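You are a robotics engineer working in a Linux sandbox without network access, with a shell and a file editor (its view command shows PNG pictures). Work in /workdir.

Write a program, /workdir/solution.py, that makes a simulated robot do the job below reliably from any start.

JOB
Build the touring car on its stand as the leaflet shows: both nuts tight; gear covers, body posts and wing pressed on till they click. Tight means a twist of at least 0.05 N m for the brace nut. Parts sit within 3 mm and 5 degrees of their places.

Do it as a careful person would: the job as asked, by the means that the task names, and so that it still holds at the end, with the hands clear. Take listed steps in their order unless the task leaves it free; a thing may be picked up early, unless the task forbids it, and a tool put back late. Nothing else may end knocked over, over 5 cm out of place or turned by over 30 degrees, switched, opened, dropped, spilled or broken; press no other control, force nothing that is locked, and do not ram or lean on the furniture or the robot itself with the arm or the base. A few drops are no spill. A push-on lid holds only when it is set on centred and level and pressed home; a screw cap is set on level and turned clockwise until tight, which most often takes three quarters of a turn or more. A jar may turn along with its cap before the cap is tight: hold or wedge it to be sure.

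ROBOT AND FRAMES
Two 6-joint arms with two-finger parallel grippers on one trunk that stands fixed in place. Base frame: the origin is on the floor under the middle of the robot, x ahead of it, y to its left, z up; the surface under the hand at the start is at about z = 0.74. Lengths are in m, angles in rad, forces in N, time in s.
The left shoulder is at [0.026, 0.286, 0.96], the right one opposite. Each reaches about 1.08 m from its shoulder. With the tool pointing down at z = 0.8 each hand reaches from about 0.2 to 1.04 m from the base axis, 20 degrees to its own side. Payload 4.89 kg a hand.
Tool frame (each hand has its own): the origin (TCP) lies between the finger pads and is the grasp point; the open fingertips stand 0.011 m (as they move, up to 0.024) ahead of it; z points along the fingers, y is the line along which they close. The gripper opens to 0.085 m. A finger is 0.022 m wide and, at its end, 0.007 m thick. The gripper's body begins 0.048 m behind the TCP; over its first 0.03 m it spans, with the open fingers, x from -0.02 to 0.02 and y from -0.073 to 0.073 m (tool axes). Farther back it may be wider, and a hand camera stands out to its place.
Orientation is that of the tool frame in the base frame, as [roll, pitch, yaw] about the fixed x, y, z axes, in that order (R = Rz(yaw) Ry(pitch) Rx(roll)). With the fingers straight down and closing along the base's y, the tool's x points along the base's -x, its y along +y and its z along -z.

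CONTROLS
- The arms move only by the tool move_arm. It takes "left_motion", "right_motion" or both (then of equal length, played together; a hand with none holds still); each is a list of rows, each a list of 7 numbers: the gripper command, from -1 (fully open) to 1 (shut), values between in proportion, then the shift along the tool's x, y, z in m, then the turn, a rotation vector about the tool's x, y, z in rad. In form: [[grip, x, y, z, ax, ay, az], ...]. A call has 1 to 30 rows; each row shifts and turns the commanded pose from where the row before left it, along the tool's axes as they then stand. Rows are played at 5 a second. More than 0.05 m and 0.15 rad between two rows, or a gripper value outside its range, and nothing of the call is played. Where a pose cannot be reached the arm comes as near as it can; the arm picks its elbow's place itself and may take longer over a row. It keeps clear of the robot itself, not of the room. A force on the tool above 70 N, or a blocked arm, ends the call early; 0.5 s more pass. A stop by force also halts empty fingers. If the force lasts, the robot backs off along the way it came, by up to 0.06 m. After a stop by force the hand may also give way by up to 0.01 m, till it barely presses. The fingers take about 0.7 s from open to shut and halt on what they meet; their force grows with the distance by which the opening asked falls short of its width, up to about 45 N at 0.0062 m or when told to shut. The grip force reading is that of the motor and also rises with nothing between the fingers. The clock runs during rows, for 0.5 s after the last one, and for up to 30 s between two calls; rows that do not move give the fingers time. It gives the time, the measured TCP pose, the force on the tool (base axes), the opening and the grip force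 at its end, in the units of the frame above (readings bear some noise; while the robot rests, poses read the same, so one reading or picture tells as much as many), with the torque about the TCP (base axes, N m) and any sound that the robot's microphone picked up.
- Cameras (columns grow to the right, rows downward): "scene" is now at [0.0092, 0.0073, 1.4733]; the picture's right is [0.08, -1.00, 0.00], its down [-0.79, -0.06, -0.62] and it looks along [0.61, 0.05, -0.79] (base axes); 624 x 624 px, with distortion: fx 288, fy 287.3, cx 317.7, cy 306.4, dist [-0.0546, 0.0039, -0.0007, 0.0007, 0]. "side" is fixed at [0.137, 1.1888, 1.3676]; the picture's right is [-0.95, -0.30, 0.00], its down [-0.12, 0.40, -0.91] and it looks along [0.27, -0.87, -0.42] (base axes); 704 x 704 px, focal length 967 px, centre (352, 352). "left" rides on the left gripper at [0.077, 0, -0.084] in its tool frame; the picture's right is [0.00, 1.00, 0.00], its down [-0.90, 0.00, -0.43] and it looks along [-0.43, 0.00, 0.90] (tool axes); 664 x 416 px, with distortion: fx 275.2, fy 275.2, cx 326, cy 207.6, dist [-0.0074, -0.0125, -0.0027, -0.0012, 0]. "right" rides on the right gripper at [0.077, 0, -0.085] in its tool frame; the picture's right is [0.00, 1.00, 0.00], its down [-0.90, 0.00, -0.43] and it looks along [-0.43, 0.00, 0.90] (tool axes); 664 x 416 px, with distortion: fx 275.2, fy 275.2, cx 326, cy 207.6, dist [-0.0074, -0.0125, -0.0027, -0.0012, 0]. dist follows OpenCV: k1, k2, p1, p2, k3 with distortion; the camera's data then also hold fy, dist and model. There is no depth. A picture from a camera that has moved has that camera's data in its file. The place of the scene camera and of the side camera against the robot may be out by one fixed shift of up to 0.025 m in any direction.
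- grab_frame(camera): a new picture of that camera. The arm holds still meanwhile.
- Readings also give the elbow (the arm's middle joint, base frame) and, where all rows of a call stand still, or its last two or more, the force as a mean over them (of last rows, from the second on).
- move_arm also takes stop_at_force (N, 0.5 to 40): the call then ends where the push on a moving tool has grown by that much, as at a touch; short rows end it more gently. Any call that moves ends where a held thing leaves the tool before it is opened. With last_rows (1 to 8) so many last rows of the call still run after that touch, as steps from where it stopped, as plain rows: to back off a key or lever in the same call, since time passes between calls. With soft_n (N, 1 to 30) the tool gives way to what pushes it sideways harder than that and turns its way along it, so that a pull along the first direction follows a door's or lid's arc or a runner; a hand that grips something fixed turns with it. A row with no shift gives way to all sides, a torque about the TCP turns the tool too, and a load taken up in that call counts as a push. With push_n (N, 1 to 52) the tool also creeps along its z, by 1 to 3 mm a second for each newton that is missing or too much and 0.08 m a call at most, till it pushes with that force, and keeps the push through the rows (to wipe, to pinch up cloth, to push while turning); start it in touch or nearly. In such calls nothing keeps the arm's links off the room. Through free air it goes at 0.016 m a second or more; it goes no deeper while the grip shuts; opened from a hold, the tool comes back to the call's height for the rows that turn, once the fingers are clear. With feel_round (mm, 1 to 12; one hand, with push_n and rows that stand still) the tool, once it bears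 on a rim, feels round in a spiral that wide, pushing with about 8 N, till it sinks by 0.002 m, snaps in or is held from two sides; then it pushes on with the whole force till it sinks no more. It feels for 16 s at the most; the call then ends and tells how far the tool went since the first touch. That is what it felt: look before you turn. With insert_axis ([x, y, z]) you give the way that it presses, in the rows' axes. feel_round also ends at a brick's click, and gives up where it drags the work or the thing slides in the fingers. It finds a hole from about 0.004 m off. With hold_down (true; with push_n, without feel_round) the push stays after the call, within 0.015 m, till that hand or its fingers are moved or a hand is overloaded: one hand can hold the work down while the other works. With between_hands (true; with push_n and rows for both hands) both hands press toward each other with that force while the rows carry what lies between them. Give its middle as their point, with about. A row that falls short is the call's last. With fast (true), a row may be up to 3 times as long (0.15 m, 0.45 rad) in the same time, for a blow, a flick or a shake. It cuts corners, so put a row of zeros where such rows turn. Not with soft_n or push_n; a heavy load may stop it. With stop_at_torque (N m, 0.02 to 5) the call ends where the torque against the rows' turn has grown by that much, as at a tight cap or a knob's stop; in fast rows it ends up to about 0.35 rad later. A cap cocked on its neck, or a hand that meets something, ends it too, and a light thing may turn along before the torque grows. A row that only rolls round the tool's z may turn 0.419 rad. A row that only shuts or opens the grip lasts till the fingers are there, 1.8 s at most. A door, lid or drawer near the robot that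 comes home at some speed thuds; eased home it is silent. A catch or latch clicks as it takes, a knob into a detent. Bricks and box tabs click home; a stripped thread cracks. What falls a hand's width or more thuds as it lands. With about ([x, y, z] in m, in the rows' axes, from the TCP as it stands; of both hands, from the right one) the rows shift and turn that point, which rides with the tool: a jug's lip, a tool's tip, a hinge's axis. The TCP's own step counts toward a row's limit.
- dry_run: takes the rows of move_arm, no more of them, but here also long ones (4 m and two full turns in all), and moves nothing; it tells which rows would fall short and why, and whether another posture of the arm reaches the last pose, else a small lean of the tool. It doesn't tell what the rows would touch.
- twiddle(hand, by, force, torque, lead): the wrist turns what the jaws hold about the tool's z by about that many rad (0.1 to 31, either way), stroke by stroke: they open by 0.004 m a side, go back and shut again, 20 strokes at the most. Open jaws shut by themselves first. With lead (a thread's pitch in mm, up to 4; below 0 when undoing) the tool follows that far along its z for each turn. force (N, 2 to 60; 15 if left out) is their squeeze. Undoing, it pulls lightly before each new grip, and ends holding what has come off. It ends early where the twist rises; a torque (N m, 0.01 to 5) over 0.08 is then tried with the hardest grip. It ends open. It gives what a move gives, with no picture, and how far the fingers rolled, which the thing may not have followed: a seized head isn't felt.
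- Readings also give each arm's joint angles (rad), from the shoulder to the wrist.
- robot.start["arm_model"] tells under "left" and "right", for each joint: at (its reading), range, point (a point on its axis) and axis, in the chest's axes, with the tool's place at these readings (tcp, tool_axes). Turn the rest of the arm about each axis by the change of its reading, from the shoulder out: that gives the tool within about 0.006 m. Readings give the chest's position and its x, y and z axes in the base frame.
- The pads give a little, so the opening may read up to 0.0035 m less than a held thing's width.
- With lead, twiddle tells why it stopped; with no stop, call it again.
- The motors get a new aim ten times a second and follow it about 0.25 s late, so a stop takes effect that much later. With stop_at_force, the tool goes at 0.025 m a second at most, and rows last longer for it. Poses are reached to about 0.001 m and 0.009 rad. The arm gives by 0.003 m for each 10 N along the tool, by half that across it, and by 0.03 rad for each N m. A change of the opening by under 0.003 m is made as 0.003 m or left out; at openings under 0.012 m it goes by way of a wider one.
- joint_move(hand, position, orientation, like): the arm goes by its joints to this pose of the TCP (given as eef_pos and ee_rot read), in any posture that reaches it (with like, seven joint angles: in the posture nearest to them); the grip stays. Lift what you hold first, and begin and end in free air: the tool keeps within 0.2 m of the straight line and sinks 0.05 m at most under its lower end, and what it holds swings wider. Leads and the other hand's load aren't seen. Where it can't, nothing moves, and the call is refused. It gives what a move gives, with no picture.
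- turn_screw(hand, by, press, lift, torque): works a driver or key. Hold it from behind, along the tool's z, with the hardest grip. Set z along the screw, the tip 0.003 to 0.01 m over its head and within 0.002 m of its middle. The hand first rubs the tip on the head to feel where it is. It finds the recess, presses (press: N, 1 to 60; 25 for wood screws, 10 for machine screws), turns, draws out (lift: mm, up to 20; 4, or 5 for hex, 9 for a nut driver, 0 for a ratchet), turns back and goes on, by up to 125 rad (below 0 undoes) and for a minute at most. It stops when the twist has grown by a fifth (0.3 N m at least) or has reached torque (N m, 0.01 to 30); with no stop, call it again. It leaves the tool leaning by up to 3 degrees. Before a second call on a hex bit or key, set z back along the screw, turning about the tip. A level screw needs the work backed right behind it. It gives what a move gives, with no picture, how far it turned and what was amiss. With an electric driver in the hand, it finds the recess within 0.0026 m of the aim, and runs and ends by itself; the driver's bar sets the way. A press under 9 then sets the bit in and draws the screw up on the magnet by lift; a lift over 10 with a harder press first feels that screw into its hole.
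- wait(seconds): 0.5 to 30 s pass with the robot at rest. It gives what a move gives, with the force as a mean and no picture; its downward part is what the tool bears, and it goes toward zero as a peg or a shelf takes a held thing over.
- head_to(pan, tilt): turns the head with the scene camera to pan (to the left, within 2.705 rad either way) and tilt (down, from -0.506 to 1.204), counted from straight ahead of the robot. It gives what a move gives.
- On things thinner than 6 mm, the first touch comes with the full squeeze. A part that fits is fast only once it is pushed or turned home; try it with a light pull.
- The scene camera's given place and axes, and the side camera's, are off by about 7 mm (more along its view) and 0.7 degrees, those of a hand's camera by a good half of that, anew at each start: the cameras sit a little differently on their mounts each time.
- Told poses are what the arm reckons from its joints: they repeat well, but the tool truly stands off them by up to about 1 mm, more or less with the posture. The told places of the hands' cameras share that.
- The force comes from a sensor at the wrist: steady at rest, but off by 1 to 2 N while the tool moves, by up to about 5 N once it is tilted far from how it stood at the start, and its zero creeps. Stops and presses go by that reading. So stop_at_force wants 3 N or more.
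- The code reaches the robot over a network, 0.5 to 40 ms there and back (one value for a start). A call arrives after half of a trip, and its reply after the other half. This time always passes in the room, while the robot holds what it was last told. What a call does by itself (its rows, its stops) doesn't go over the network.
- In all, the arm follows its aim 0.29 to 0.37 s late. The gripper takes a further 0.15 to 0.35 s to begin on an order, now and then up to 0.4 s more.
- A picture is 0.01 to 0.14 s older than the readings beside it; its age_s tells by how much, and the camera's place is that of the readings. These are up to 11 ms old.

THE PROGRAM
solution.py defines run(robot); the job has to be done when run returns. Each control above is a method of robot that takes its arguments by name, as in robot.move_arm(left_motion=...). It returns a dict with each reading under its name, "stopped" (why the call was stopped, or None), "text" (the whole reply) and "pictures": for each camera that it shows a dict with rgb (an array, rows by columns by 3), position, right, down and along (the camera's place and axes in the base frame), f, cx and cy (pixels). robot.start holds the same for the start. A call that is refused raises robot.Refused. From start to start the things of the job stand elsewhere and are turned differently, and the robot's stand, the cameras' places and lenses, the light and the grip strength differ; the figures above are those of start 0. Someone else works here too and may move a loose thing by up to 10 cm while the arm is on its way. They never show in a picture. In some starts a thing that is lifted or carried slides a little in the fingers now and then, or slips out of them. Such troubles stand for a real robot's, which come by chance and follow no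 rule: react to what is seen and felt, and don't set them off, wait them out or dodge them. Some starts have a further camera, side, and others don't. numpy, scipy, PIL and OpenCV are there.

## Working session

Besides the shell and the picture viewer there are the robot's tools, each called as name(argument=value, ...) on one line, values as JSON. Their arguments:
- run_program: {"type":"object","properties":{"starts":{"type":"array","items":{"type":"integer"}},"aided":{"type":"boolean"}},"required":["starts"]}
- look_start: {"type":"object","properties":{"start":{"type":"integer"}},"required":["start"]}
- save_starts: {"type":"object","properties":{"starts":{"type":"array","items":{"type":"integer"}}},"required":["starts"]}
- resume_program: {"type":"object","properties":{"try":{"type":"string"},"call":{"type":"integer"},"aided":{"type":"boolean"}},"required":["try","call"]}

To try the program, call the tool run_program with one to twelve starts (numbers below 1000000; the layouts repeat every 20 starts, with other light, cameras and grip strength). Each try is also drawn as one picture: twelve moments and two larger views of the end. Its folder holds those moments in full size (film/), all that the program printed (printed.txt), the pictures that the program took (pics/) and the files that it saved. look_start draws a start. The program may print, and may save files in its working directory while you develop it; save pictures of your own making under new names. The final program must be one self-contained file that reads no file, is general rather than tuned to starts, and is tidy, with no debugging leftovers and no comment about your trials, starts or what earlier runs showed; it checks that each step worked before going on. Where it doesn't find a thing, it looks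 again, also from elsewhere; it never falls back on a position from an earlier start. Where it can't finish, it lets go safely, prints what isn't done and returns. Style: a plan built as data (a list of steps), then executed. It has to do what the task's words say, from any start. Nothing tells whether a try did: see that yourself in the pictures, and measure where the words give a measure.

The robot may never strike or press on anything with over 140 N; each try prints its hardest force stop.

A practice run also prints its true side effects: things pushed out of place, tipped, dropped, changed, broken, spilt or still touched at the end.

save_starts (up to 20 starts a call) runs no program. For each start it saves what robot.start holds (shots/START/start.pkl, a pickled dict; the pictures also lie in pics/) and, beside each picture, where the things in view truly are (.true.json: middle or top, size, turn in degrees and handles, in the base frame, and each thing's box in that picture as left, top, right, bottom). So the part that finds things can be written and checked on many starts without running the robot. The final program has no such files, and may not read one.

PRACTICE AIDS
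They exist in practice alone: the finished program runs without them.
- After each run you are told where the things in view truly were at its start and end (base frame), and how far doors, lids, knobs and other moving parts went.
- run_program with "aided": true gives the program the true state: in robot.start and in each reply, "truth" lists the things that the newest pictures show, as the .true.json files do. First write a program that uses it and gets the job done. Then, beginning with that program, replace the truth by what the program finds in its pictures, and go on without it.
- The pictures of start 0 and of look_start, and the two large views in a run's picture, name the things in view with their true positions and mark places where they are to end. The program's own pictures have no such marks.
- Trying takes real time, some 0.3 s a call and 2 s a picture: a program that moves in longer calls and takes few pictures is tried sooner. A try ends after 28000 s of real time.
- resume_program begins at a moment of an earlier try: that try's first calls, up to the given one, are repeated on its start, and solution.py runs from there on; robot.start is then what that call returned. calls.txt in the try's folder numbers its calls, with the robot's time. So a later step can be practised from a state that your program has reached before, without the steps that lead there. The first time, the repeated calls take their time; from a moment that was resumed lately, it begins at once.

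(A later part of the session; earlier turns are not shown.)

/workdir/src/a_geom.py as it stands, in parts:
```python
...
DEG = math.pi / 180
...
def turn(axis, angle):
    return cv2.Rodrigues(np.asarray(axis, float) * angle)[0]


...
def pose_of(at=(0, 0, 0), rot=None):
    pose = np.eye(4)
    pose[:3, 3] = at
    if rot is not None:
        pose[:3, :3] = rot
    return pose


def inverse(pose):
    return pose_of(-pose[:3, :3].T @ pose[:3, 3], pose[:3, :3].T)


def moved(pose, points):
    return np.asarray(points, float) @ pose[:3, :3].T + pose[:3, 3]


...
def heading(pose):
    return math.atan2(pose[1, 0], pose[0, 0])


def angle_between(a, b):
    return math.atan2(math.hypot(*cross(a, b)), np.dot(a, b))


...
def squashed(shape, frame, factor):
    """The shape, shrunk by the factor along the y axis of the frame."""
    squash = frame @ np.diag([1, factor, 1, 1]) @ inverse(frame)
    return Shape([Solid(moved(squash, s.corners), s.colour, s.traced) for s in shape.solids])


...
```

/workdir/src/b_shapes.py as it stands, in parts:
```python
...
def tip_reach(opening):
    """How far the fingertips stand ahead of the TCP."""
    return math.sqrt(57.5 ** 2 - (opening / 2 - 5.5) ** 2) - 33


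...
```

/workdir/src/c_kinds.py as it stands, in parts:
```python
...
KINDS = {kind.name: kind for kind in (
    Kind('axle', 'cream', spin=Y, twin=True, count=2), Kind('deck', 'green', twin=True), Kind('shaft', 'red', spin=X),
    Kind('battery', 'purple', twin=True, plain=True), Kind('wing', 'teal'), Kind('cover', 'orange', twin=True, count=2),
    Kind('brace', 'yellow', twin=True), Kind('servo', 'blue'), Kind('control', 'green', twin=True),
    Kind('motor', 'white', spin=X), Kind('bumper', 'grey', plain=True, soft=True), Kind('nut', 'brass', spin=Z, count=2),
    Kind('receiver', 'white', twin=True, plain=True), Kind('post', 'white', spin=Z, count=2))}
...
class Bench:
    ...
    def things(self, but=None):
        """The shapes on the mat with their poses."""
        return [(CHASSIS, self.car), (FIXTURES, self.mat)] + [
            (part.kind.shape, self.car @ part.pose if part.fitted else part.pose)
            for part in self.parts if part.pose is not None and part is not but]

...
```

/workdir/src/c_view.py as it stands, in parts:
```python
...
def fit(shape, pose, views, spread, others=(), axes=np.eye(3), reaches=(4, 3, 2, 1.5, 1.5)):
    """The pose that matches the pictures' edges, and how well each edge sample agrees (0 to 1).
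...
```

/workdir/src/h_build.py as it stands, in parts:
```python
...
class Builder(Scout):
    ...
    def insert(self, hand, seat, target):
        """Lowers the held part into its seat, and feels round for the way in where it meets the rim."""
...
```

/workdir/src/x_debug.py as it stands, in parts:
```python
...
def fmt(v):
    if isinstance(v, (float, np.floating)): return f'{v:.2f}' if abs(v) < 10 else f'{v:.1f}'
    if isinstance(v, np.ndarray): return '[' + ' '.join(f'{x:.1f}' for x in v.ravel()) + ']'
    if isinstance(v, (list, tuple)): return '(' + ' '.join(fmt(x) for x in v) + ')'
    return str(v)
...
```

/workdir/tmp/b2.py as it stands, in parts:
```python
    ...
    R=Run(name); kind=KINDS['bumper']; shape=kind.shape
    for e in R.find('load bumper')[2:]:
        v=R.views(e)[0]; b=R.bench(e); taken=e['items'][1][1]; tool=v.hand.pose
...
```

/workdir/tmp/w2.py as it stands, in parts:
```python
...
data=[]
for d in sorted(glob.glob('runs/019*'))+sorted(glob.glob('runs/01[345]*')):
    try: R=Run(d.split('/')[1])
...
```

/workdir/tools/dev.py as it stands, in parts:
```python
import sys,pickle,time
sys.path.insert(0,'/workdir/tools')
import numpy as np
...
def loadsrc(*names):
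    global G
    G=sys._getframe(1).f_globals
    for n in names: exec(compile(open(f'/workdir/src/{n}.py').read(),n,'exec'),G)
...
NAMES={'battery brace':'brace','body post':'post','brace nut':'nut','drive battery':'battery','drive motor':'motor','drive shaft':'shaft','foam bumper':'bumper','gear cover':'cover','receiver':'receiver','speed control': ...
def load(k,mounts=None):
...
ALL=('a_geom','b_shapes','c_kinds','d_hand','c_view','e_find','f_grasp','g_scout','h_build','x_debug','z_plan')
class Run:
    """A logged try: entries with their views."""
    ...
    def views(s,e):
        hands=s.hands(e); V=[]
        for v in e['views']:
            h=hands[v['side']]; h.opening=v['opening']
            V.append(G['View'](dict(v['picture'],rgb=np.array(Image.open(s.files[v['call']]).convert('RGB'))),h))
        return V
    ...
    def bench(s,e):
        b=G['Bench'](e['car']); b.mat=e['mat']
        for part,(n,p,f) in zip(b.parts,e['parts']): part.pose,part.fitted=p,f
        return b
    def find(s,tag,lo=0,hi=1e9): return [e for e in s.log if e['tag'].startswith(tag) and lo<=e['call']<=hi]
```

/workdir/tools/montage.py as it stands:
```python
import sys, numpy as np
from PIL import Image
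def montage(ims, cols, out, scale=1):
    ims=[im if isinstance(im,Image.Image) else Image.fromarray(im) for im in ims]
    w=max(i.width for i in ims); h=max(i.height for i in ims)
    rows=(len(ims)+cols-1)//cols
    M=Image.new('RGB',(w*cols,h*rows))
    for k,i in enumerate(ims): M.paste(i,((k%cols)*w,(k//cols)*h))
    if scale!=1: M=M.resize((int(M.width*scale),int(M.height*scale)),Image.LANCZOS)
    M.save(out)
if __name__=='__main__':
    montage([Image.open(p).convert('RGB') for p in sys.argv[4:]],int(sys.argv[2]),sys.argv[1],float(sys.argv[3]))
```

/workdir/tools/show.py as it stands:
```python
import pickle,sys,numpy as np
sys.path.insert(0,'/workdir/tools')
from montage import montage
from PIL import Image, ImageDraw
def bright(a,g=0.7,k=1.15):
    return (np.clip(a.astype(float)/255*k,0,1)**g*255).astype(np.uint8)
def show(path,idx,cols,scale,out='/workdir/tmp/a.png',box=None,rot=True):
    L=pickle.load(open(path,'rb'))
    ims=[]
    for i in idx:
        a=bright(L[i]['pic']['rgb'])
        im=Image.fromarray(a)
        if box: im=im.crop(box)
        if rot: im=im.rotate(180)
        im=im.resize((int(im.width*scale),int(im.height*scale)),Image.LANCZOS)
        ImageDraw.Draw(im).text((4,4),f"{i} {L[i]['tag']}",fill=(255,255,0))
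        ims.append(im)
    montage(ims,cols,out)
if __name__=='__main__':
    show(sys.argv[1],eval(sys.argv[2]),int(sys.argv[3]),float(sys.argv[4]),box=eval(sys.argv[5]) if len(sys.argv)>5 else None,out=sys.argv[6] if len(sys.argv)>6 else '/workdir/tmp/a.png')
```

```bash
cd /workdir && cat > tmp/b5.py <<'E'
import sys,glob; sys.path.insert(0,'/workdir/tools')
from dev import *
loadsrc(*ALL)
kind=KINDS['bumper']
for d in sorted(glob.glob(f'runs/019*')):
    R=Run(d.split('/')[1])
    for e in R.find('load bumper'):
        pose,taken=e['items'][0][1],e['items'][1][1]
        tool=e['hands'][e['views'][0]['side']]['pose']; c=moved(taken,kind.shape.middle)
        T=[t for t in R.truth.get(e['call'],[]) if NAMES.get(t['name'])=='bumper']
        if not T: continue
        t=T[0]; err=tool[:3,:3].T@(np.array(t['centre'])*1000-c); yaw=(t['yaw']-heading(taken)/DEG+90)%180-90
        view=R.views(e)[0]; things=R.bench(e).things(); local=inverse(tool)@taken
        shape=squashed(kind.shape,inverse(local),(view.hand.opening+0.7)/25)
        side=np.sign(moved(local,kind.shape.middle)[0]); piv=np.array([0,0,tip_reach(20)-4.5]); res=[]
        for a in (0,4,8,12):
            st=tool@pose_of(piv,turn(Y,side*a*DEG))@pose_of(-piv)@local
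            p,w=fit(shape,st,[view],(0.5,1.2,0.3,1e-3,0.01,0.04),things,tool[:3,:3],(8,6,4,3,2,1.5))
            res.append((w.mean(),len(w),p))
        b=max(res,key=lambda r:r[0]+0.03*(r is res[0]))[2]
        print(d[-3:],e['call'],f'side {side:+.0f} open {view.hand.opening:.1f} true',fmt(err),'tilt',t['tilt'],'yaw %.1f'%yaw,'| w',' '.join(f'{r[0]:.2f}' for r in res),'|',fmt(tool[:3,:3].T@(moved(b,kind.shape.middle)-c)),'tilt %.0f yaw %.1f'%(angle_between(b[:3,2],Z)/DEG,((heading(b)-heading(taken))/DEG+90)%180-90),'| was yaw %.1f'%(((heading(pose)-heading(taken))/DEG+90)%180-90))
E
OMP_NUM_THREADS=1 python tmp/b5.py
```

```text
205 765 side +1 open 19.1 true [0.6 -0.3 -0.1] tilt 0 yaw 1.2 | w 0.50 0.56 0.47 0.33 | [0.6 0.1 -2.3] tilt 3 yaw -0.3 | was yaw 0.4
205 770 side +1 open 19.1 true [0.6 1.0 0.7] tilt 0 yaw 1.0 | w 0.40 0.41 0.33 0.28 | [0.6 0.9 -0.2] tilt 0 yaw -0.6 | was yaw -0.4
205 775 side +1 open 23.8 true [0.8 -0.0 -3.9] tilt 12 yaw 3.2 | w 0.23 0.29 0.43 0.44 | [1.2 0.2 -6.3] tilt 13 yaw 2.8 | was yaw 2.5
205 780 side +1 open 23.8 true [1.9 -0.5 -2.9] tilt 7 yaw 3.6 | w 0.24 0.33 0.41 0.36 | [1.5 -0.2 -4.2] tilt 7 yaw 3.6 | was yaw 2.9
208 781 side +1 open 18.9 true [1.6 -0.5 0.2] tilt 0 yaw 1.7 | w 0.55 0.52 0.46 0.36 | [1.1 -0.1 -0.2] tilt 0 yaw 1.0 | was yaw 1.0
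208 786 side +1 open 18.9 true [1.7 0.4 -0.4] tilt 1 yaw 1.5 | w 0.28 0.34 0.31 0.22 | [1.1 0.8 -2.2] tilt 4 yaw -0.5 | was yaw 1.2
210 843 side +1 open 18.9 true [1.8 0.4 0.4] tilt 0 yaw 1.2 | w 0.69 0.52 0.40 0.40 | [0.4 0.1 -0.1] tilt 0 yaw 0.1 | was yaw 0.1
210 848 side +1 open 18.9 true [2.2 -1.1 0.6] tilt 0 yaw 4.3 | w 0.23 0.28 0.21 0.17 | [0.8 -1.0 -2.1] tilt 4 yaw 1.3 | was yaw 2.8
211 798 side +1 open 18.8 true [1.0 0.5 0.7] tilt 0 yaw 1.0 | w 0.52 0.51 0.43 0.41 | [1.0 0.8 -0.2] tilt 0 yaw 0.9 | was yaw 1.0
211 803 side +1 open 18.8 true [3.2 -1.5 0.5] tilt 2 yaw 4.9 | w 0.24 0.37 0.32 0.31 | [1.0 -1.3 -2.0] tilt 4 yaw 3.1 | was yaw 1.9
211 808 side +1 open 23.2 true [3.6 -0.6 -2.3] tilt 7 yaw 4.9 | w 0.28 0.29 0.46 0.38 | [1.4 -1.4 -4.1] tilt 10 yaw 4.5 | was yaw 1.9
211 813 side +1 open 23.2 true [3.7 -0.1 -3.8] tilt 11 yaw 4.3 | w 0.21 0.19 0.25 0.39 | [1.2 -1.2 -5.9] tilt 14 yaw 4.1 | was yaw 0.5
211 822 side +1 open 23.2 true [3.8 -0.0 -3.9] tilt 11 yaw 3.7 | w 0.22 0.22 0.24 0.42 | [1.0 -1.0 -6.1] tilt 13 yaw 3.8 | was yaw -0.1
211 848 side -1 open 18.8 true [-1.5 -0.7 -0.1] tilt 0 yaw -2.5 | w 0.46 0.39 0.33 0.31 | [-0.4 0.5 -0.1] tilt 0 yaw -1.0 | was yaw -0.9
211 853 side -1 open 18.8 true [-1.6 0.0 0.7] tilt 0 yaw -2.7 | w 0.40 0.32 0.28 0.31 | [-0.4 0.3 -0.1] tilt 0 yaw -1.2 | was yaw -1.1
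212 361 side +1 open 19.6 true [0.0 0.3 1.1] tilt 0 yaw -1.7 | w 0.59 0.59 0.53 0.43 | [0.7 0.6 0.2] tilt 1 yaw -1.0 | was yaw -0.9
212 365 side +1 open 19.6 true [0.9 0.1 1.7] tilt 0 yaw -2.0 | w 0.50 0.48 0.43 0.37 | [0.2 0.5 0.0] tilt 0 yaw -1.3 | was yaw -1.3
212 824 side +1 open 19.2 true [0.3 0.9 0.8] tilt 0 yaw 0.6 | w 0.59 0.58 0.43 0.34 | [0.8 0.2 -0.2] tilt 1 yaw 0.3 | was yaw 0.3
212 829 side +1 open 19.2 true [-0.0 0.1 1.0] tilt 0 yaw 1.1 | w 0.48 0.39 0.31 0.21 | [0.9 0.0 -0.1] tilt 0 yaw 0.4 | was yaw 0.5
212 834 side +1 open 23.6 true [0.6 -0.4 -1.2] tilt 6 yaw 3.4 | w 0.27 0.42 0.45 0.32 | [1.6 -0.6 -4.2] tilt 8 yaw 2.7 | was yaw 2.6
213 867 side +1 open 18.9 true [0.6 -0.8 0.0] tilt 0 yaw 1.4 | w 0.56 0.60 0.44 0.31 | [0.5 0.6 -2.3] tilt 3 yaw 0.1 | was yaw 0.8
213 872 side +1 open 18.9 true [0.7 0.3 -0.9] tilt 1 yaw 1.2 | w 0.42 0.43 0.36 0.25 | [1.0 0.3 -0.3] tilt 1 yaw 0.3 | was yaw 0.9
217 790 side +1 open 19.7 true [0.2 -0.3 -0.1] tilt 1 yaw -1.1 | w 0.54 0.44 0.39 0.31 | [0.5 -0.7 -0.0] tilt 1 yaw -0.3 | was yaw -0.3
217 793 side +1 open 19.7 true [0.5 0.2 -0.1] tilt 1 yaw -1.4 | w 0.41 0.31 0.28 0.28 | [-0.2 -0.0 -0.1] tilt 0 yaw -0.4 | was yaw -0.4
217 818 side +1 open 18.9 true [0.3 0.6 -0.6] tilt 0 yaw 1.0 | w 0.56 0.49 0.46 0.36 | [0.7 -0.0 -0.3] tilt 0 yaw 0.4 | was yaw 0.5
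217 823 side +1 open 18.9 true [0.4 0.0 -0.2] tilt 0 yaw 1.0 | w 0.38 0.41 0.39 0.27 | [0.8 0.6 -0.2] tilt 0 yaw 0.6 | was yaw 0.7
217 828 side +1 open 23.5 true [0.9 0.2 -3.5] tilt 7 yaw 2.4 | w 0.25 0.28 0.40 0.34 | [1.3 -0.4 -4.4] tilt 7 yaw 2.0 | was yaw 1.5
217 833 side +1 open 23.5 true [0.7 -0.3 -3.4] tilt 8 yaw 2.8 | w 0.23 0.26 0.38 0.34 | [1.5 -0.4 -4.4] tilt 8 yaw 1.8 | was yaw 1.1
217 842 side +1 open 23.5 true [1.0 -0.1 -3.0] tilt 6 yaw 3.0 | w 0.28 0.44 0.42 0.44 | [0.8 -0.4 -6.7] tilt 12 yaw 1.9 | was yaw 2.0
217 868 side -1 open 19.2 true [-1.4 0.4 -0.1] tilt 0 yaw -1.8 | w 0.40 0.38 0.29 0.44 | [0.2 0.5 -6.3] tilt 12 yaw -0.2 | was yaw -0.5
217 873 side -1 open 19.2 true [-1.7 -0.2 -0.1] tilt 0 yaw -1.5 | w 0.34 0.34 0.30 0.27 | [-0.3 0.2 -0.1] tilt 1 yaw -0.5 | was yaw -0.4
217 878 side -1 open 23.5 true [-1.1 -0.7 -3.9] tilt 9 yaw -2.7 | w 0.28 0.29 0.36 0.46 | [0.4 0.7 -6.3] tilt 12 yaw -0.9 | was yaw -1.3
217 883 side -1 open 23.5 true [-1.1 -0.4 -2.3] tilt 6 yaw -2.7 | w 0.27 0.39 0.39 0.36 | [-0.3 0.4 -4.3] tilt 8 yaw -1.4 | was yaw -1.6
217 892 side -1 open 23.5 true [-1.5 -0.3 -2.7] tilt 5 yaw -2.8 | w 0.33 0.39 0.36 0.34 | [-0.3 0.4 -2.1] tilt 4 yaw -1.8 | was yaw -2.5
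217 918 side +1 open 19.7 true [0.5 0.0 -0.2] tilt 0 yaw 1.3 | w 0.64 0.48 0.38 0.36 | [0.7 -0.1 -0.0] tilt 0 yaw 0.7 | was yaw 0.7
217 923 side +1 open 19.2 true [0.8 0.4 0.1] tilt 0 yaw 1.7 | w 0.33 0.37 0.33 0.29 | [0.8 0.0 -2.2] tilt 4 yaw -0.1 | was yaw 0.4
217 928 side +1 open 23.5 true [0.9 -0.2 -1.6] tilt 5 yaw 3.3 | w 0.34 0.26 0.40 0.35 | [0.8 -0.5 -4.3] tilt 8 yaw 2.0 | was yaw 2.2
217 933 side +1 open 23.5 true [0.8 -0.6 -2.6] tilt 7 yaw 3.5 | w 0.29 0.30 0.34 0.39 | [0.9 -0.5 -6.4] tilt 12 yaw 2.2 | was yaw 2.1
217 942 side +1 open 23.5 true [0.9 -0.3 -3.6] tilt 9 yaw 2.8 | w 0.25 0.18 0.43 0.45 | [1.5 -0.5 -6.3] tilt 12 yaw 2.5 | was yaw 0.8
217 967 side -1 open 18.9 true [-1.5 0.5 -0.2] tilt 0 yaw -1.8 | w 0.40 0.39 0.31 0.40 | [-0.5 -0.1 -0.1] tilt 0 yaw -0.8 | was yaw -0.9
217 972 side -1 open 18.9 true [-1.5 0.4 -0.7] tilt 1 yaw -1.3 | w 0.32 0.34 0.31 0.30 | [-0.2 0.2 -0.0] tilt 1 yaw 0.1 | was yaw -0.0
217 977 side -1 open 23.2 true [-1.9 -0.4 -2.8] tilt 7 yaw -2.8 | w 0.29 0.41 0.40 0.31 | [-0.6 0.5 -2.2] tilt 5 yaw -1.1 | was yaw -0.6
```

```bash
cd /workdir && cat tmp/exp_bumper.py; for d in runs/017* runs/018*; do echo == $d; grep -v -E "before grasp|found|calibr|chassis|  car |located" $d/notes.txt | cut -c1-150 | head -60; done 2>/dev/null | head -150; python - <<'E'
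import pickle
D=pickle.load(open('/workdir/runs/019_start205/log.pkl','rb'))
for c in (753,765,770,775,780,794):
    print(c,[t for t in D['truth'].get(c,[]) if 'bumper' in t['name']])
E
```

```text
def run(robot):
    builder = Builder(robot); watch(robot, builder)
    builder.take_stock()
    bench = builder.bench
    part = [p for p in bench.parts if p.kind.name == 'bumper'][0]
    variants = [(30, 0, 9, 8), (30, 0, 9, 17), (30, 0, 7, 17), (26, 15, 7, 8), (26, 15, 7, 17), (30, 0, 9, 12), (29, 0, 10, 25)]
    builder.locate(part); move = Planner(bench, builder.hands, part).aside(); builder.take(part, move, False); builder.lay_down(move.hand, move.target, move.release)
    for y, ln, depth, squeeze in variants:
        try:
            builder.locate(part)
            found = None
            for s in (1, -1):
                along = np.array([0, -s * math.sin(ln * DEG), -math.cos(ln * DEG)])
                frame = np.c_[cross(X, along), X, along]
                tool = pose_of(np.array([-1.5, s * y, 16 - depth]) - along * tip_reach(25), frame)
                for hand in builder.hands:
                    for flip in (np.eye(4), HALF_TURN):
                        t = part.pose @ tool @ flip
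                        if arm_room(hand, [t, backed(t)], bench, bench.obstacles(but=part)) and finger_room([t, backed(t)], 25, bench.obstacles(but=part), (12, 7))[1] < 12:
                            c = hand.strain(t)
                            if not found or c < found[0]: found = (c, hand, tool @ flip)
            if not found: note('no way', y, ln); continue
            _, hand, tool = found
            start = part.pose
            move = Move(hand, part.pose, Grasp(tool, 25, 0), 37, np.zeros(3), None, 35, True)
            grip = hand.grip
            hand.grip = lambda o: grip(25 - squeeze if o == 17 else o)
            note('VARIANT', y, ln, depth, squeeze)
            builder.take(part, move, False)
            hand.grip = grip
            for _ in range(2):
                r = hand.robot.grab_frame(camera=hand.side)
                for t in r['truth']:
                    if 'bumper' in t['name']: note('   truth', np.array(t['centre']) * 1000 - moved(hand.pose @ hand.load.taken, part.kind.shape.middle), t['tilt'], t['yaw'] - heading(hand.pose @ hand.load.taken) / DEG, hand.opening)
                hand.go(shifted(hand.aim, 60 * Z)); hand.go(shifted(hand.aim, -60 * Z)); hand.robot.wait(seconds=4)
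            builder.lay_down(hand, start, 37)
        except Trouble as e:
            note('trouble', e)
            for h in builder.hands: h.__dict__.pop('grip', None); builder.recover(h)
    builder.leave(); store()
== runs/017_start7
  59   145 no way 30 0
  66   157 no way 30 0
  71   166 VARIANT 20 30 9 8
  80   184     gripped 19.6 of 25 off [-0.2 -0.1 0.7] [-0.2 -0.0 -0.0] [-0.6 0.0 -0.7]
  83   186     load ([0.4 0.0 0.0] -0.00) 0.18 154
  84   186    truth [0.7 1.0 -0.0] 0 -1.00 19.6
  88   194    truth [1.1 1.2 -0.3] 0 -1.06 19.6
  94   206     load ([0.7 0.0 0.0] -0.00) 0.19 154
  99   215     laid ([-231.9 -133.1 9.3] 0 90)
 107   229 VARIANT 20 30 9 25
 114   246     gripped 16.1 of 25 off [-0.3 0.8 -0.1] [-0.2 -0.1 0.0] [-1.0 -0.0 1.4]
 117   249     load ([0.1 0.0 0.0] -0.00) 0.09 151
 118   249    truth [0.9 1.7 -0.4] 3 -1.91 16.1
 122   256    truth [1.1 1.3 -1.9] 3 -2.91 16.1
 128   268     load ([0.0 0.0 0.0] -0.00) 0.11 152
 133   277     laid ([-231.7 -132.7 9.7] 0 89)
 139   289 no way 29 0
 145   302 no way 29 0
 150   311 VARIANT 24 15 12 25
 159   327     gripped 16.1 of 25 off [0.1 -0.1 -0.4] [-0.1 0.2 0.0] [-1.0 0.4 -0.9]
 162   330     load ([0.4 0.0 0.0] -0.00) 0.13 152
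 163   330    truth [0.8 0.9 -0.2] 1 -1.91 16.1
 167   337    truth [0.6 0.9 0.9] 1 -2.91 16.1
 173   350     load ([0.3 -0.0 0.0] -0.00) 0.13 152
 178   359     laid ([-233.2 -131.9 8.0] 0 86)
 186   372 no way 18 45
 190   383 no way 0 0
 191   390 cpu 71.9 real 550.7
== runs/017_start8
  60   146 no way 30 0
  65   155 no way 30 0
  72   166 VARIANT 20 30 9 8
  80   184     gripped 19.2 of 25 off [-0.1 0.3 -0.2] [0.0 -0.0 -0.0] [1.4 -0.1 2.9]
  83   186     load ([0.4 -0.0 0.0] -0.00) 0.15 157
  84   186    truth [0.7 1.2 -1.1] 1 -1.71 19.2
  88   194    truth [0.3 1.3 -0.9] 1 -1.71 19.2
  94   206     load ([0.2 -0.0 0.0] -0.00) 0.15 155
  99   214     laid ([-232.8 -136.4 10.4] 0 90)
 107   228 VARIANT 20 30 9 25
 114   244     gripped 16.0 of 25 off [-0.1 0.2 -0.3] [0.1 0.0 0.3] [1.6 -0.7 2.4]
 117   247     load ([0.3 -0.0 0.0] -0.00) 0.15 154
 118   247    truth [0.7 1.6 -0.9] 2 -2.16 16.0
 122   254    truth [0.4 0.8 -0.5] 2 -2.13 16.0
 128   266     load ([0.4 0.0 0.0] -0.00) 0.13 154
 133   275     laid ([-233.6 -137.1 10.8] 0 88)
 141   288 no way 29 0
 145   299 no way 29 0
 149   306 VARIANT 24 15 12 25
 157   325     gripped 16.0 of 25 off [0.0 0.5 -0.5] [-0.3 0.2 0.1] [0.6 -0.1 0.4]
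 160   328     load ([0.6 0.0 0.0] -0.00) 0.09 155
 161   328    truth [0.8 1.6 -0.1] 0 -3.14 16.0
 165   335    truth [1.2 1.5 -0.2] 0 -3.11 16.0
 171   347     load ([-0.0 -0.0 0.0] 0.00) 0.12 154
 176   356     laid ([-235.2 -137.1 9.4] 0 85)
 184   369 no way 18 45
 188   380 no way 0 0
 189   386 cpu 64.6 real 537.6
== runs/018_start1
  67   154     gripped 19.6 of 25 off [-0.0 -0.3 -0.4] [0.1 -0.0 -0.1] [0.2 0.0 0.6]
  70   157     load ([0.4 -0.0 -0.0] -0.00) 0.16 170
  73   164     load ([-0.9 -0.0 -0.0] -0.00) 0.21 172
  78   173     laid ([-69.7 -220.5 9.8] 0 0)
  85   191 VARIANT 30 0 9 8
  93   206     gripped 18.9 of 25 off [0.3 0.7 0.1] [0.0 -0.2 0.0] [1.2 -0.3 0.5]
  96   209     load ([0.3 0.1 -0.0] -0.00) 0.17 185
  97   209    truth [-0.8 0.2 0.0] 0 1.21 18.9
 101   216    truth [0.0 0.9 -0.2] 0 1.21 18.9
 107   228     load ([0.7 0.1 -0.0] -0.00) 0.25 184
 112   236     laid ([-69.3 -219.3 9.6] 0 -2)
 120   250 VARIANT 30 0 9 17
 128   267     gripped 16.1 of 25 off [-0.1 0.1 -0.4] [0.1 -0.0 -0.2] [0.6 -0.2 1.0]
 131   269     load ([1.0 -0.0 0.0] 0.00) 0.20 182
 132   269    truth [-1.6 -1.2 0.5] 3 5.58 16.1
 136   276    truth [-1.6 -1.5 0.3] 3 5.58 16.1
 142   288     load ([1.1 -0.0 0.0] 0.00) 0.21 182
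 147   297     laid ([-69.0 -219.5 9.9] 0 -2)
 155   311 VARIANT 30 0 7 17
 161   325     gripped 15.6 of 25 off [0.3 -0.3 0.2] [0.1 -0.0 0.2] [-0.0 -0.8 1.4]
 164   327     load ([-0.7 0.0 -0.0] 0.00) 0.19 118
 165   327    truth [1.9 0.8 0.1] 1 -1.93 15.6
 169   334    truth [1.4 0.6 0.9] 1 -1.93 15.6
 175   346     load ([-0.7 -0.0 -0.0] 0.00) 0.18 117
 180   355     laid ([-67.6 -220.0 9.9] 0 4)
 188   369 VARIANT 26 15 7 8
 195   384     gripped 19.1 of 25 off [0.6 -0.4 -0.5] [0.0 0.0 0.2] [0.7 0.1 1.1]
 198   387     load ([-0.8 -0.0 -0.0] 0.01) 0.29 137
 199   387    truth [2.0 -0.1 0.3] 0 -1.23 19.1
 203   394    truth [2.1 0.7 -0.6] 0 -1.23 19.1
 209   406     load ([-0.4 -0.0 0.0] 0.01) 0.28 137
 214   415     laid ([-67.5 -219.0 9.8] 0 1)
 222   430 VARIANT 26 15 7 17
 229   444     gripped 16.3 of 25 off [-0.0 -0.0 0.2] [-0.0 0.1 -0.1] [0.4 -1.1 -0.2]
 232   447     load ([-0.0 -0.0 0.0] -0.00) 0.10 160
 233   447    truth [-1.7 -0.5 0.4] 1 2.18 16.3
 237   454    truth [-1.0 -0.5 0.1] 1 2.18 16.3
 243   466     load ([1.0 -0.0 0.0] 0.00) 0.14 161
 248   475     laid ([-67.2 -217.6 10.1] 0 0)
 256   488 VARIANT 30 0 9 12
 264   505     gripped 17.3 of 25 off [0.4 -0.1 0.4] [0.0 0.2 0.1] [-0.3 -0.1 0.1]
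 267   508     load ([-0.9 0.0 -0.0] 0.00) 0.23 114
 268   508    truth [1.6 -0.8 0.3] 0 -4.10 17.3
 272   515    truth [1.6 -0.8 0.5] 0 -4.10 17.3
 278   527     load ([-1.2 -0.0 -0.0] 0.00) 0.18 117
 283   536     laid ([-66.8 -218.2 9.3] 0 2)
 291   550 VARIANT 29 0 10 25
 299   565     gripped 15.2 of 25 off [0.9 -0.0 0.2] [-0.1 0.1 -0.0] [0.2 0.3 0.7]
 302   568     load ([1.4 -0.1 0.0] 0.00) 0.17 181
 303   568    truth [-1.5 -0.6 -0.7] 0 2.44 15.2
 307   575    truth [-1.3 -0.8 -0.5] 0 2.44 15.2
 313   587     load ([1.2 -0.0 0.0] -0.00) 0.18 181
 318   596     laid ([-66.5 -218.2 9.1] 0 -2)
 320   602 cpu 64.7 real 881.0
== runs/018_start7
  66   156     gripped 19.6 of 25 off [-0.0 -0.0 -0.0] [-0.1 0.0 0.1] [-0.4 0.2 -1.1]
  69   159     load ([0.2 0.0 0.0] -0.01) 0.13 171
  72   164     load ([0.6 0.1 0.0] -0.00) 0.16 169
  76   172     laid ([-210.4 -135.6 8.4] 0 90)
  84   186 VARIANT 30 0 9 8
  92   202     gripped 19.1 of 25 off [0.2 -0.7 -0.2] [0.1 -0.2 -0.1] [-1.2 0.8 -0.3]
  95   204     load ([0.4 0.0 -0.0] -0.00) 0.13 159
  96   204    truth [1.0 0.9 1.2] 0 -3.83 19.1
 100   212    truth [2.3 1.0 1.2] 0 -3.83 19.1
 106   224     load ([0.3 -0.0 -0.0] -0.00) 0.13 160
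 111   233     laid ([-210.4 -134.3 8.4] 0 88)
 119   247 VARIANT 30 0 9 17
 126   262     gripped 15.6 of 25 off [0.0 -0.0 -0.1] [-0.1 0.1 0.1] [-0.7 0.4 -0.4]
 129   265     load ([0.4 0.0 0.0] -0.00) 0.10 158
 130   265    truth [1.6 1.0 1.7] 1 -2.82 15.6
 134   272    truth [1.4 1.1 1.7] 1 -2.82 15.6
 140   285     load ([0.6 0.0 0.0] -0.00) 0.08 158
 145   293     laid ([-211.9 -133.0 8.7] 0 84)
 153   308 VARIANT 30 0 7 17
 160   323     gripped 16.1 of 25 off [-0.5 -0.0 -0.1] [-0.1 0.2 -0.1] [-0.1 0.3 0.5]
 163   326     load ([1.3 0.0 0.0] 0.00) 0.12 159
 164   326    truth [0.2 1.6 -0.0] 1 -1.39 16.1
 168   333    truth [0.2 1.5 0.8] 1 -1.39 15.6
 174   346     load ([1.2 0.0 0.0] 0.00) 0.11 159
 179   354     laid ([-212.7 -132.0 9.6] 0 80)
 187   368 VARIANT 26 15 7 8
 194   384     gripped 19.6 of 25 off [0.3 -0.2 -0.1] [-0.0 -0.0 -0.0] [-0.6 -0.5 -0.7]
 197   387     load ([0.7 0.0 0.0] -0.00) 0.18 162
 198   387    truth [0.4 0.8 1.7] 1 -1.52 19.6
 202   394    truth [0.8 0.7 1.3] 1 -1.55 19.6
 208   406     load ([0.9 0.0 0.0] -0.00) 0.17 161
 213   415     laid ([-212.8 -131.3 8.6] 0 79)
 221   429 VARIANT 26 15 7 17
 228   446     gripped 16.1 of 25 off [-0.6 0.2 0.5] [0.0 -0.1 -0.1] [0.1 -0.1 1.1]
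 231   449     load ([1.1 0.0 0.0] 0.00) 0.08 158
 232   449    truth [2.5 1.2 0.6] 2 -5.23 16.1
753 [{'name': 'foam bumper', 'centre': [0.55, 0.124, 0.756], 'size': [0.027, 0.092, 0.016], 'yaw': 0.0, 'tilt': 0, 'foot_top_z': [0.748, 0.764]}]
765 [{'name': 'foam bumper', 'centre': [0.55, 0.124, 0.865], 'size': [0.027, 0.092, 0.016], 'yaw': 1.0, 'tilt': 0, 'foot_top_z': [0.857, 0.873]}]
770 [{'name': 'foam bumper', 'centre': [0.682, 0.047, 0.798], 'size': [0.027, 0.092, 0.016], 'yaw': -89.0, 'tilt': 0, 'foot_top_z': [0.79, 0.807]}]
775 [{'name': 'foam bumper', 'centre': [0.682, 0.046, 0.805], 'size': [0.027, 0.092, 0.016], 'yaw': -87.0, 'tilt': 12, 'foot_top_z': [0.788, 0.822]}]
780 [{'name': 'foam bumper', 'centre': [0.681, 0.046, 0.802], 'size': [0.027, 0.092, 0.016], 'yaw': -90.0, 'tilt': 7, 'foot_top_z': [0.788, 0.816]}]
794 [{'name': 'foam bumper', 'centre': [0.679, 0.048, 0.78], 'size': [0.027, 0.092, 0.016], 'yaw': -89.0, 'tilt': 2, 'foot_top_z': [0.77, 0.789]}]
```

```bash
cd /workdir && sed -n 768,786p runs/019_start205/calls.txt | cut -c1-260; head -5 runs/019_start205/calls.txt | cut -c1-200; ls runs/019_start205/film | head -20; for k in 208 210 213; do awk '/bumper \(-151/{f=1} f' runs/019_start$k/notes.txt | cut -c1-170; done
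```

```text
768 1882.7 s move_arm
769 1884.0 s move_arm
770 1884.1 s grab_frame
771 1885.1 s move_arm
772 1886.7 s move_arm
773 1890.5 s move_arm
774 1892.4 s move_arm
775 1892.5 s grab_frame
776 1893.5 s move_arm
777 1895.2 s move_arm
778 1907.7 s move_arm
779 1909.8 s move_arm
780 1909.9 s grab_frame
781 1910.9 s move_arm
782 1913.8 s move_arm
783 1927.4 s move_arm
784 1929.1 s move_arm
785 1931.3 s move_arm
786 1931.3 s grab_frame
1 2.0 s move_arm
2 3.7 s move_arm
3 3.7 s grab_frame
4 7.5 s move_arm
5 7.5 s grab_frame
00_0s.png
01_55s.png
02_101s.png
03_162s.png
04_225s.png
05_377s.png
06_665s.png
07_930s.png
08_1277s.png
09_1492s.png
10_1749s.png
11_1967s.png
 761  1855 bumper (-151.5 0 22)
 769  1870   located bumper 0.78 ([-233.4 -132.0 9.2] 0 90) (0.36 0.00)
 769  1870   move left seat c4.6 w25+12/8 tip[-1.5 30.0 7.0] lean 0/0 pull 0
 774  1885     before grasp (([-0.4 0.2 0.0] 0.04 0.54 0.92) ([-0.4 0.2 0.0] 0.04 0.54 0.92))
 778  1891     gripped 18.9 of 25 off [-0.4 -0.6 0.4] [0.0 0.0 -0.5] [-0.2 -0.8 -0.5]
 781  1894     load ([1.0 -0.0 -0.0] -0.00) 0.51 102
 784  1903     left (stopped in row 9 (left hand): the force on the tool changed by as much as was asked; the commanded pose now lies on the row's line, as far along as t
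 786  1904     car [-0.7 0.0 2.1] [-0.2 0.1 0.2] 0.41 460
 786  1904     load ([0.9 0.8 -0.0] 0.00) 0.25 103
 788  1907     down 17.7 off [-0.2 -0.1 0.0] [-0.0 0.2] [-0.3 -0.2 -0.7]
 789  1911     feel 3 5 [-0.3 0.3 -17.5] [-0.3 0.0 1.3] ( [-0.0002, 0.0, -0.0174]  it sank and bears again, or is held from two side)
 789  1911     felt 0.14 off [-0.2 -0.2 0.3] [-0.5 0.1]
 798  1925     car [0.0 -0.3 0.1] [-0.0 0.2 0.2] 0.41 1501
 798  1925     seated (([-0.1 -0.2 0.3] 0.84 0.50 0.87) ([-0.1 -0.2 0.3] 0.84 0.50 0.87) ([-0.1 -0.2 0.4] 0.82 0.50 0.87))
 798  1925 !! The car is built.
 798  1925 cpu 131.6 real 3513.2
 806  1946 cpu 131.8 real 3544.7
 823  2035 bumper (-151.5 0 22)
 831  2050   located bumper 0.79 ([-317.9 -101.4 8.3] 0 -158) (0.21 0.00)
 831  2050   move left seat c4.6 w25+12/8 tip[-1.5 30.0 7.0] lean 0/0 pull 0
 836  2065     before grasp (([0.0 0.1 0.0] 0.08 0.46 0.89) ([0.0 0.1 0.0] 0.08 0.46 0.89))
 840  2071     gripped 18.9 of 25 off [-0.4 0.2 0.3] [0.2 0.0 -0.2] [-0.7 -0.3 0.7]
 843  2074     load ([0.3 0.1 -0.0] -0.01) 0.64 101
 848  2087     car [1.0 -1.0 0.1] [-0.2 -0.1 0.2] 0.27 418
 848  2087     load ([0.5 -0.9 0.0] 0.00) 0.28 103
 850  2089     down 17.6 off [0.1 -0.1 0.3] [-0.2 0.6] [0.3 -0.4 1.0]
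 851  2095     feel 3 5 [0.6 0.1 -17.1] [-0.2 0.2 3.6] ( [0.0004, 0.0002, -0.0169]  it sank and bears again, or is held from two side)
 851  2095     felt 0.67 off [-0.3 0.2 0.6] [-0.6 1.1]
 861  2110     car [-0.2 -1.1 -0.4] [0.1 0.1 0.2] 0.37 1628
 861  2110     seated (([-0.6 -0.1 0.8] 0.75 0.52 0.85) ([-0.6 -0.1 0.8] 0.75 0.52 0.85) ([-0.6 -0.1 0.8] 0.75 0.52 0.85))
 861  2110 !! The car is built.
 861  2110 cpu 137.3 real 3992.7
 870  2134 cpu 137.6 real 4022.0
 849  2018 bumper (-151.5 0 22)
 857  2034   located bumper 0.82 ([-231.7 -135.1 7.9] 0 90) (0.16 0.00)
 857  2034   move left seat c4.6 w25+12/8 tip[-1.5 30.0 7.0] lean 0/0 pull 0
 862  2048     before grasp (([-0.1 0.0 0.0] 0.01 0.65 0.92) ([-0.1 0.0 0.0] 0.01 0.65 0.92))
 864  2052     gripped 18.9 of 25 off [0.1 0.1 0.2] [-0.2 -0.1 -0.2] [0.7 1.2 0.5]
 867  2054     load ([0.8 0.6 -0.0] -0.00) 0.52 119
 872  2065     car [0.6 -1.9 -0.7] [0.0 -0.1 0.2] 0.35 476
 872  2065     load ([1.0 0.2 -0.0] -0.00) 0.37 118
 874  2067     down 17.6 off [0.1 -0.0 -0.1] [-0.5 -0.2] [0.9 2.3 0.2]
 875  2071     feel 3 5 [-0.1 0.2 -16.8] [0.7 1.6 2.3] ( [-0.0001, 0.0006, -0.0168]  it sank and bears again, or is held from two side)
 875  2071     felt 0.78 off [0.5 -0.0 0.5] [-0.9 -0.3]
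 886  2087     car [0.0 -0.8 0.1] [-0.1 0.0 -0.2] 0.50 1555
 886  2087     seated (([-0.1 -0.3 0.2] 1.60 0.54 0.87) ([-0.1 -0.3 0.2] 1.60 0.54 0.87) ([-0.1 -0.3 0.3] 1.60 0.54 0.87))
 886  2087 !! The car is built.
 886  2087 cpu 149.5 real 3314.3
 894  2109 cpu 149.8 real 3340.7
```

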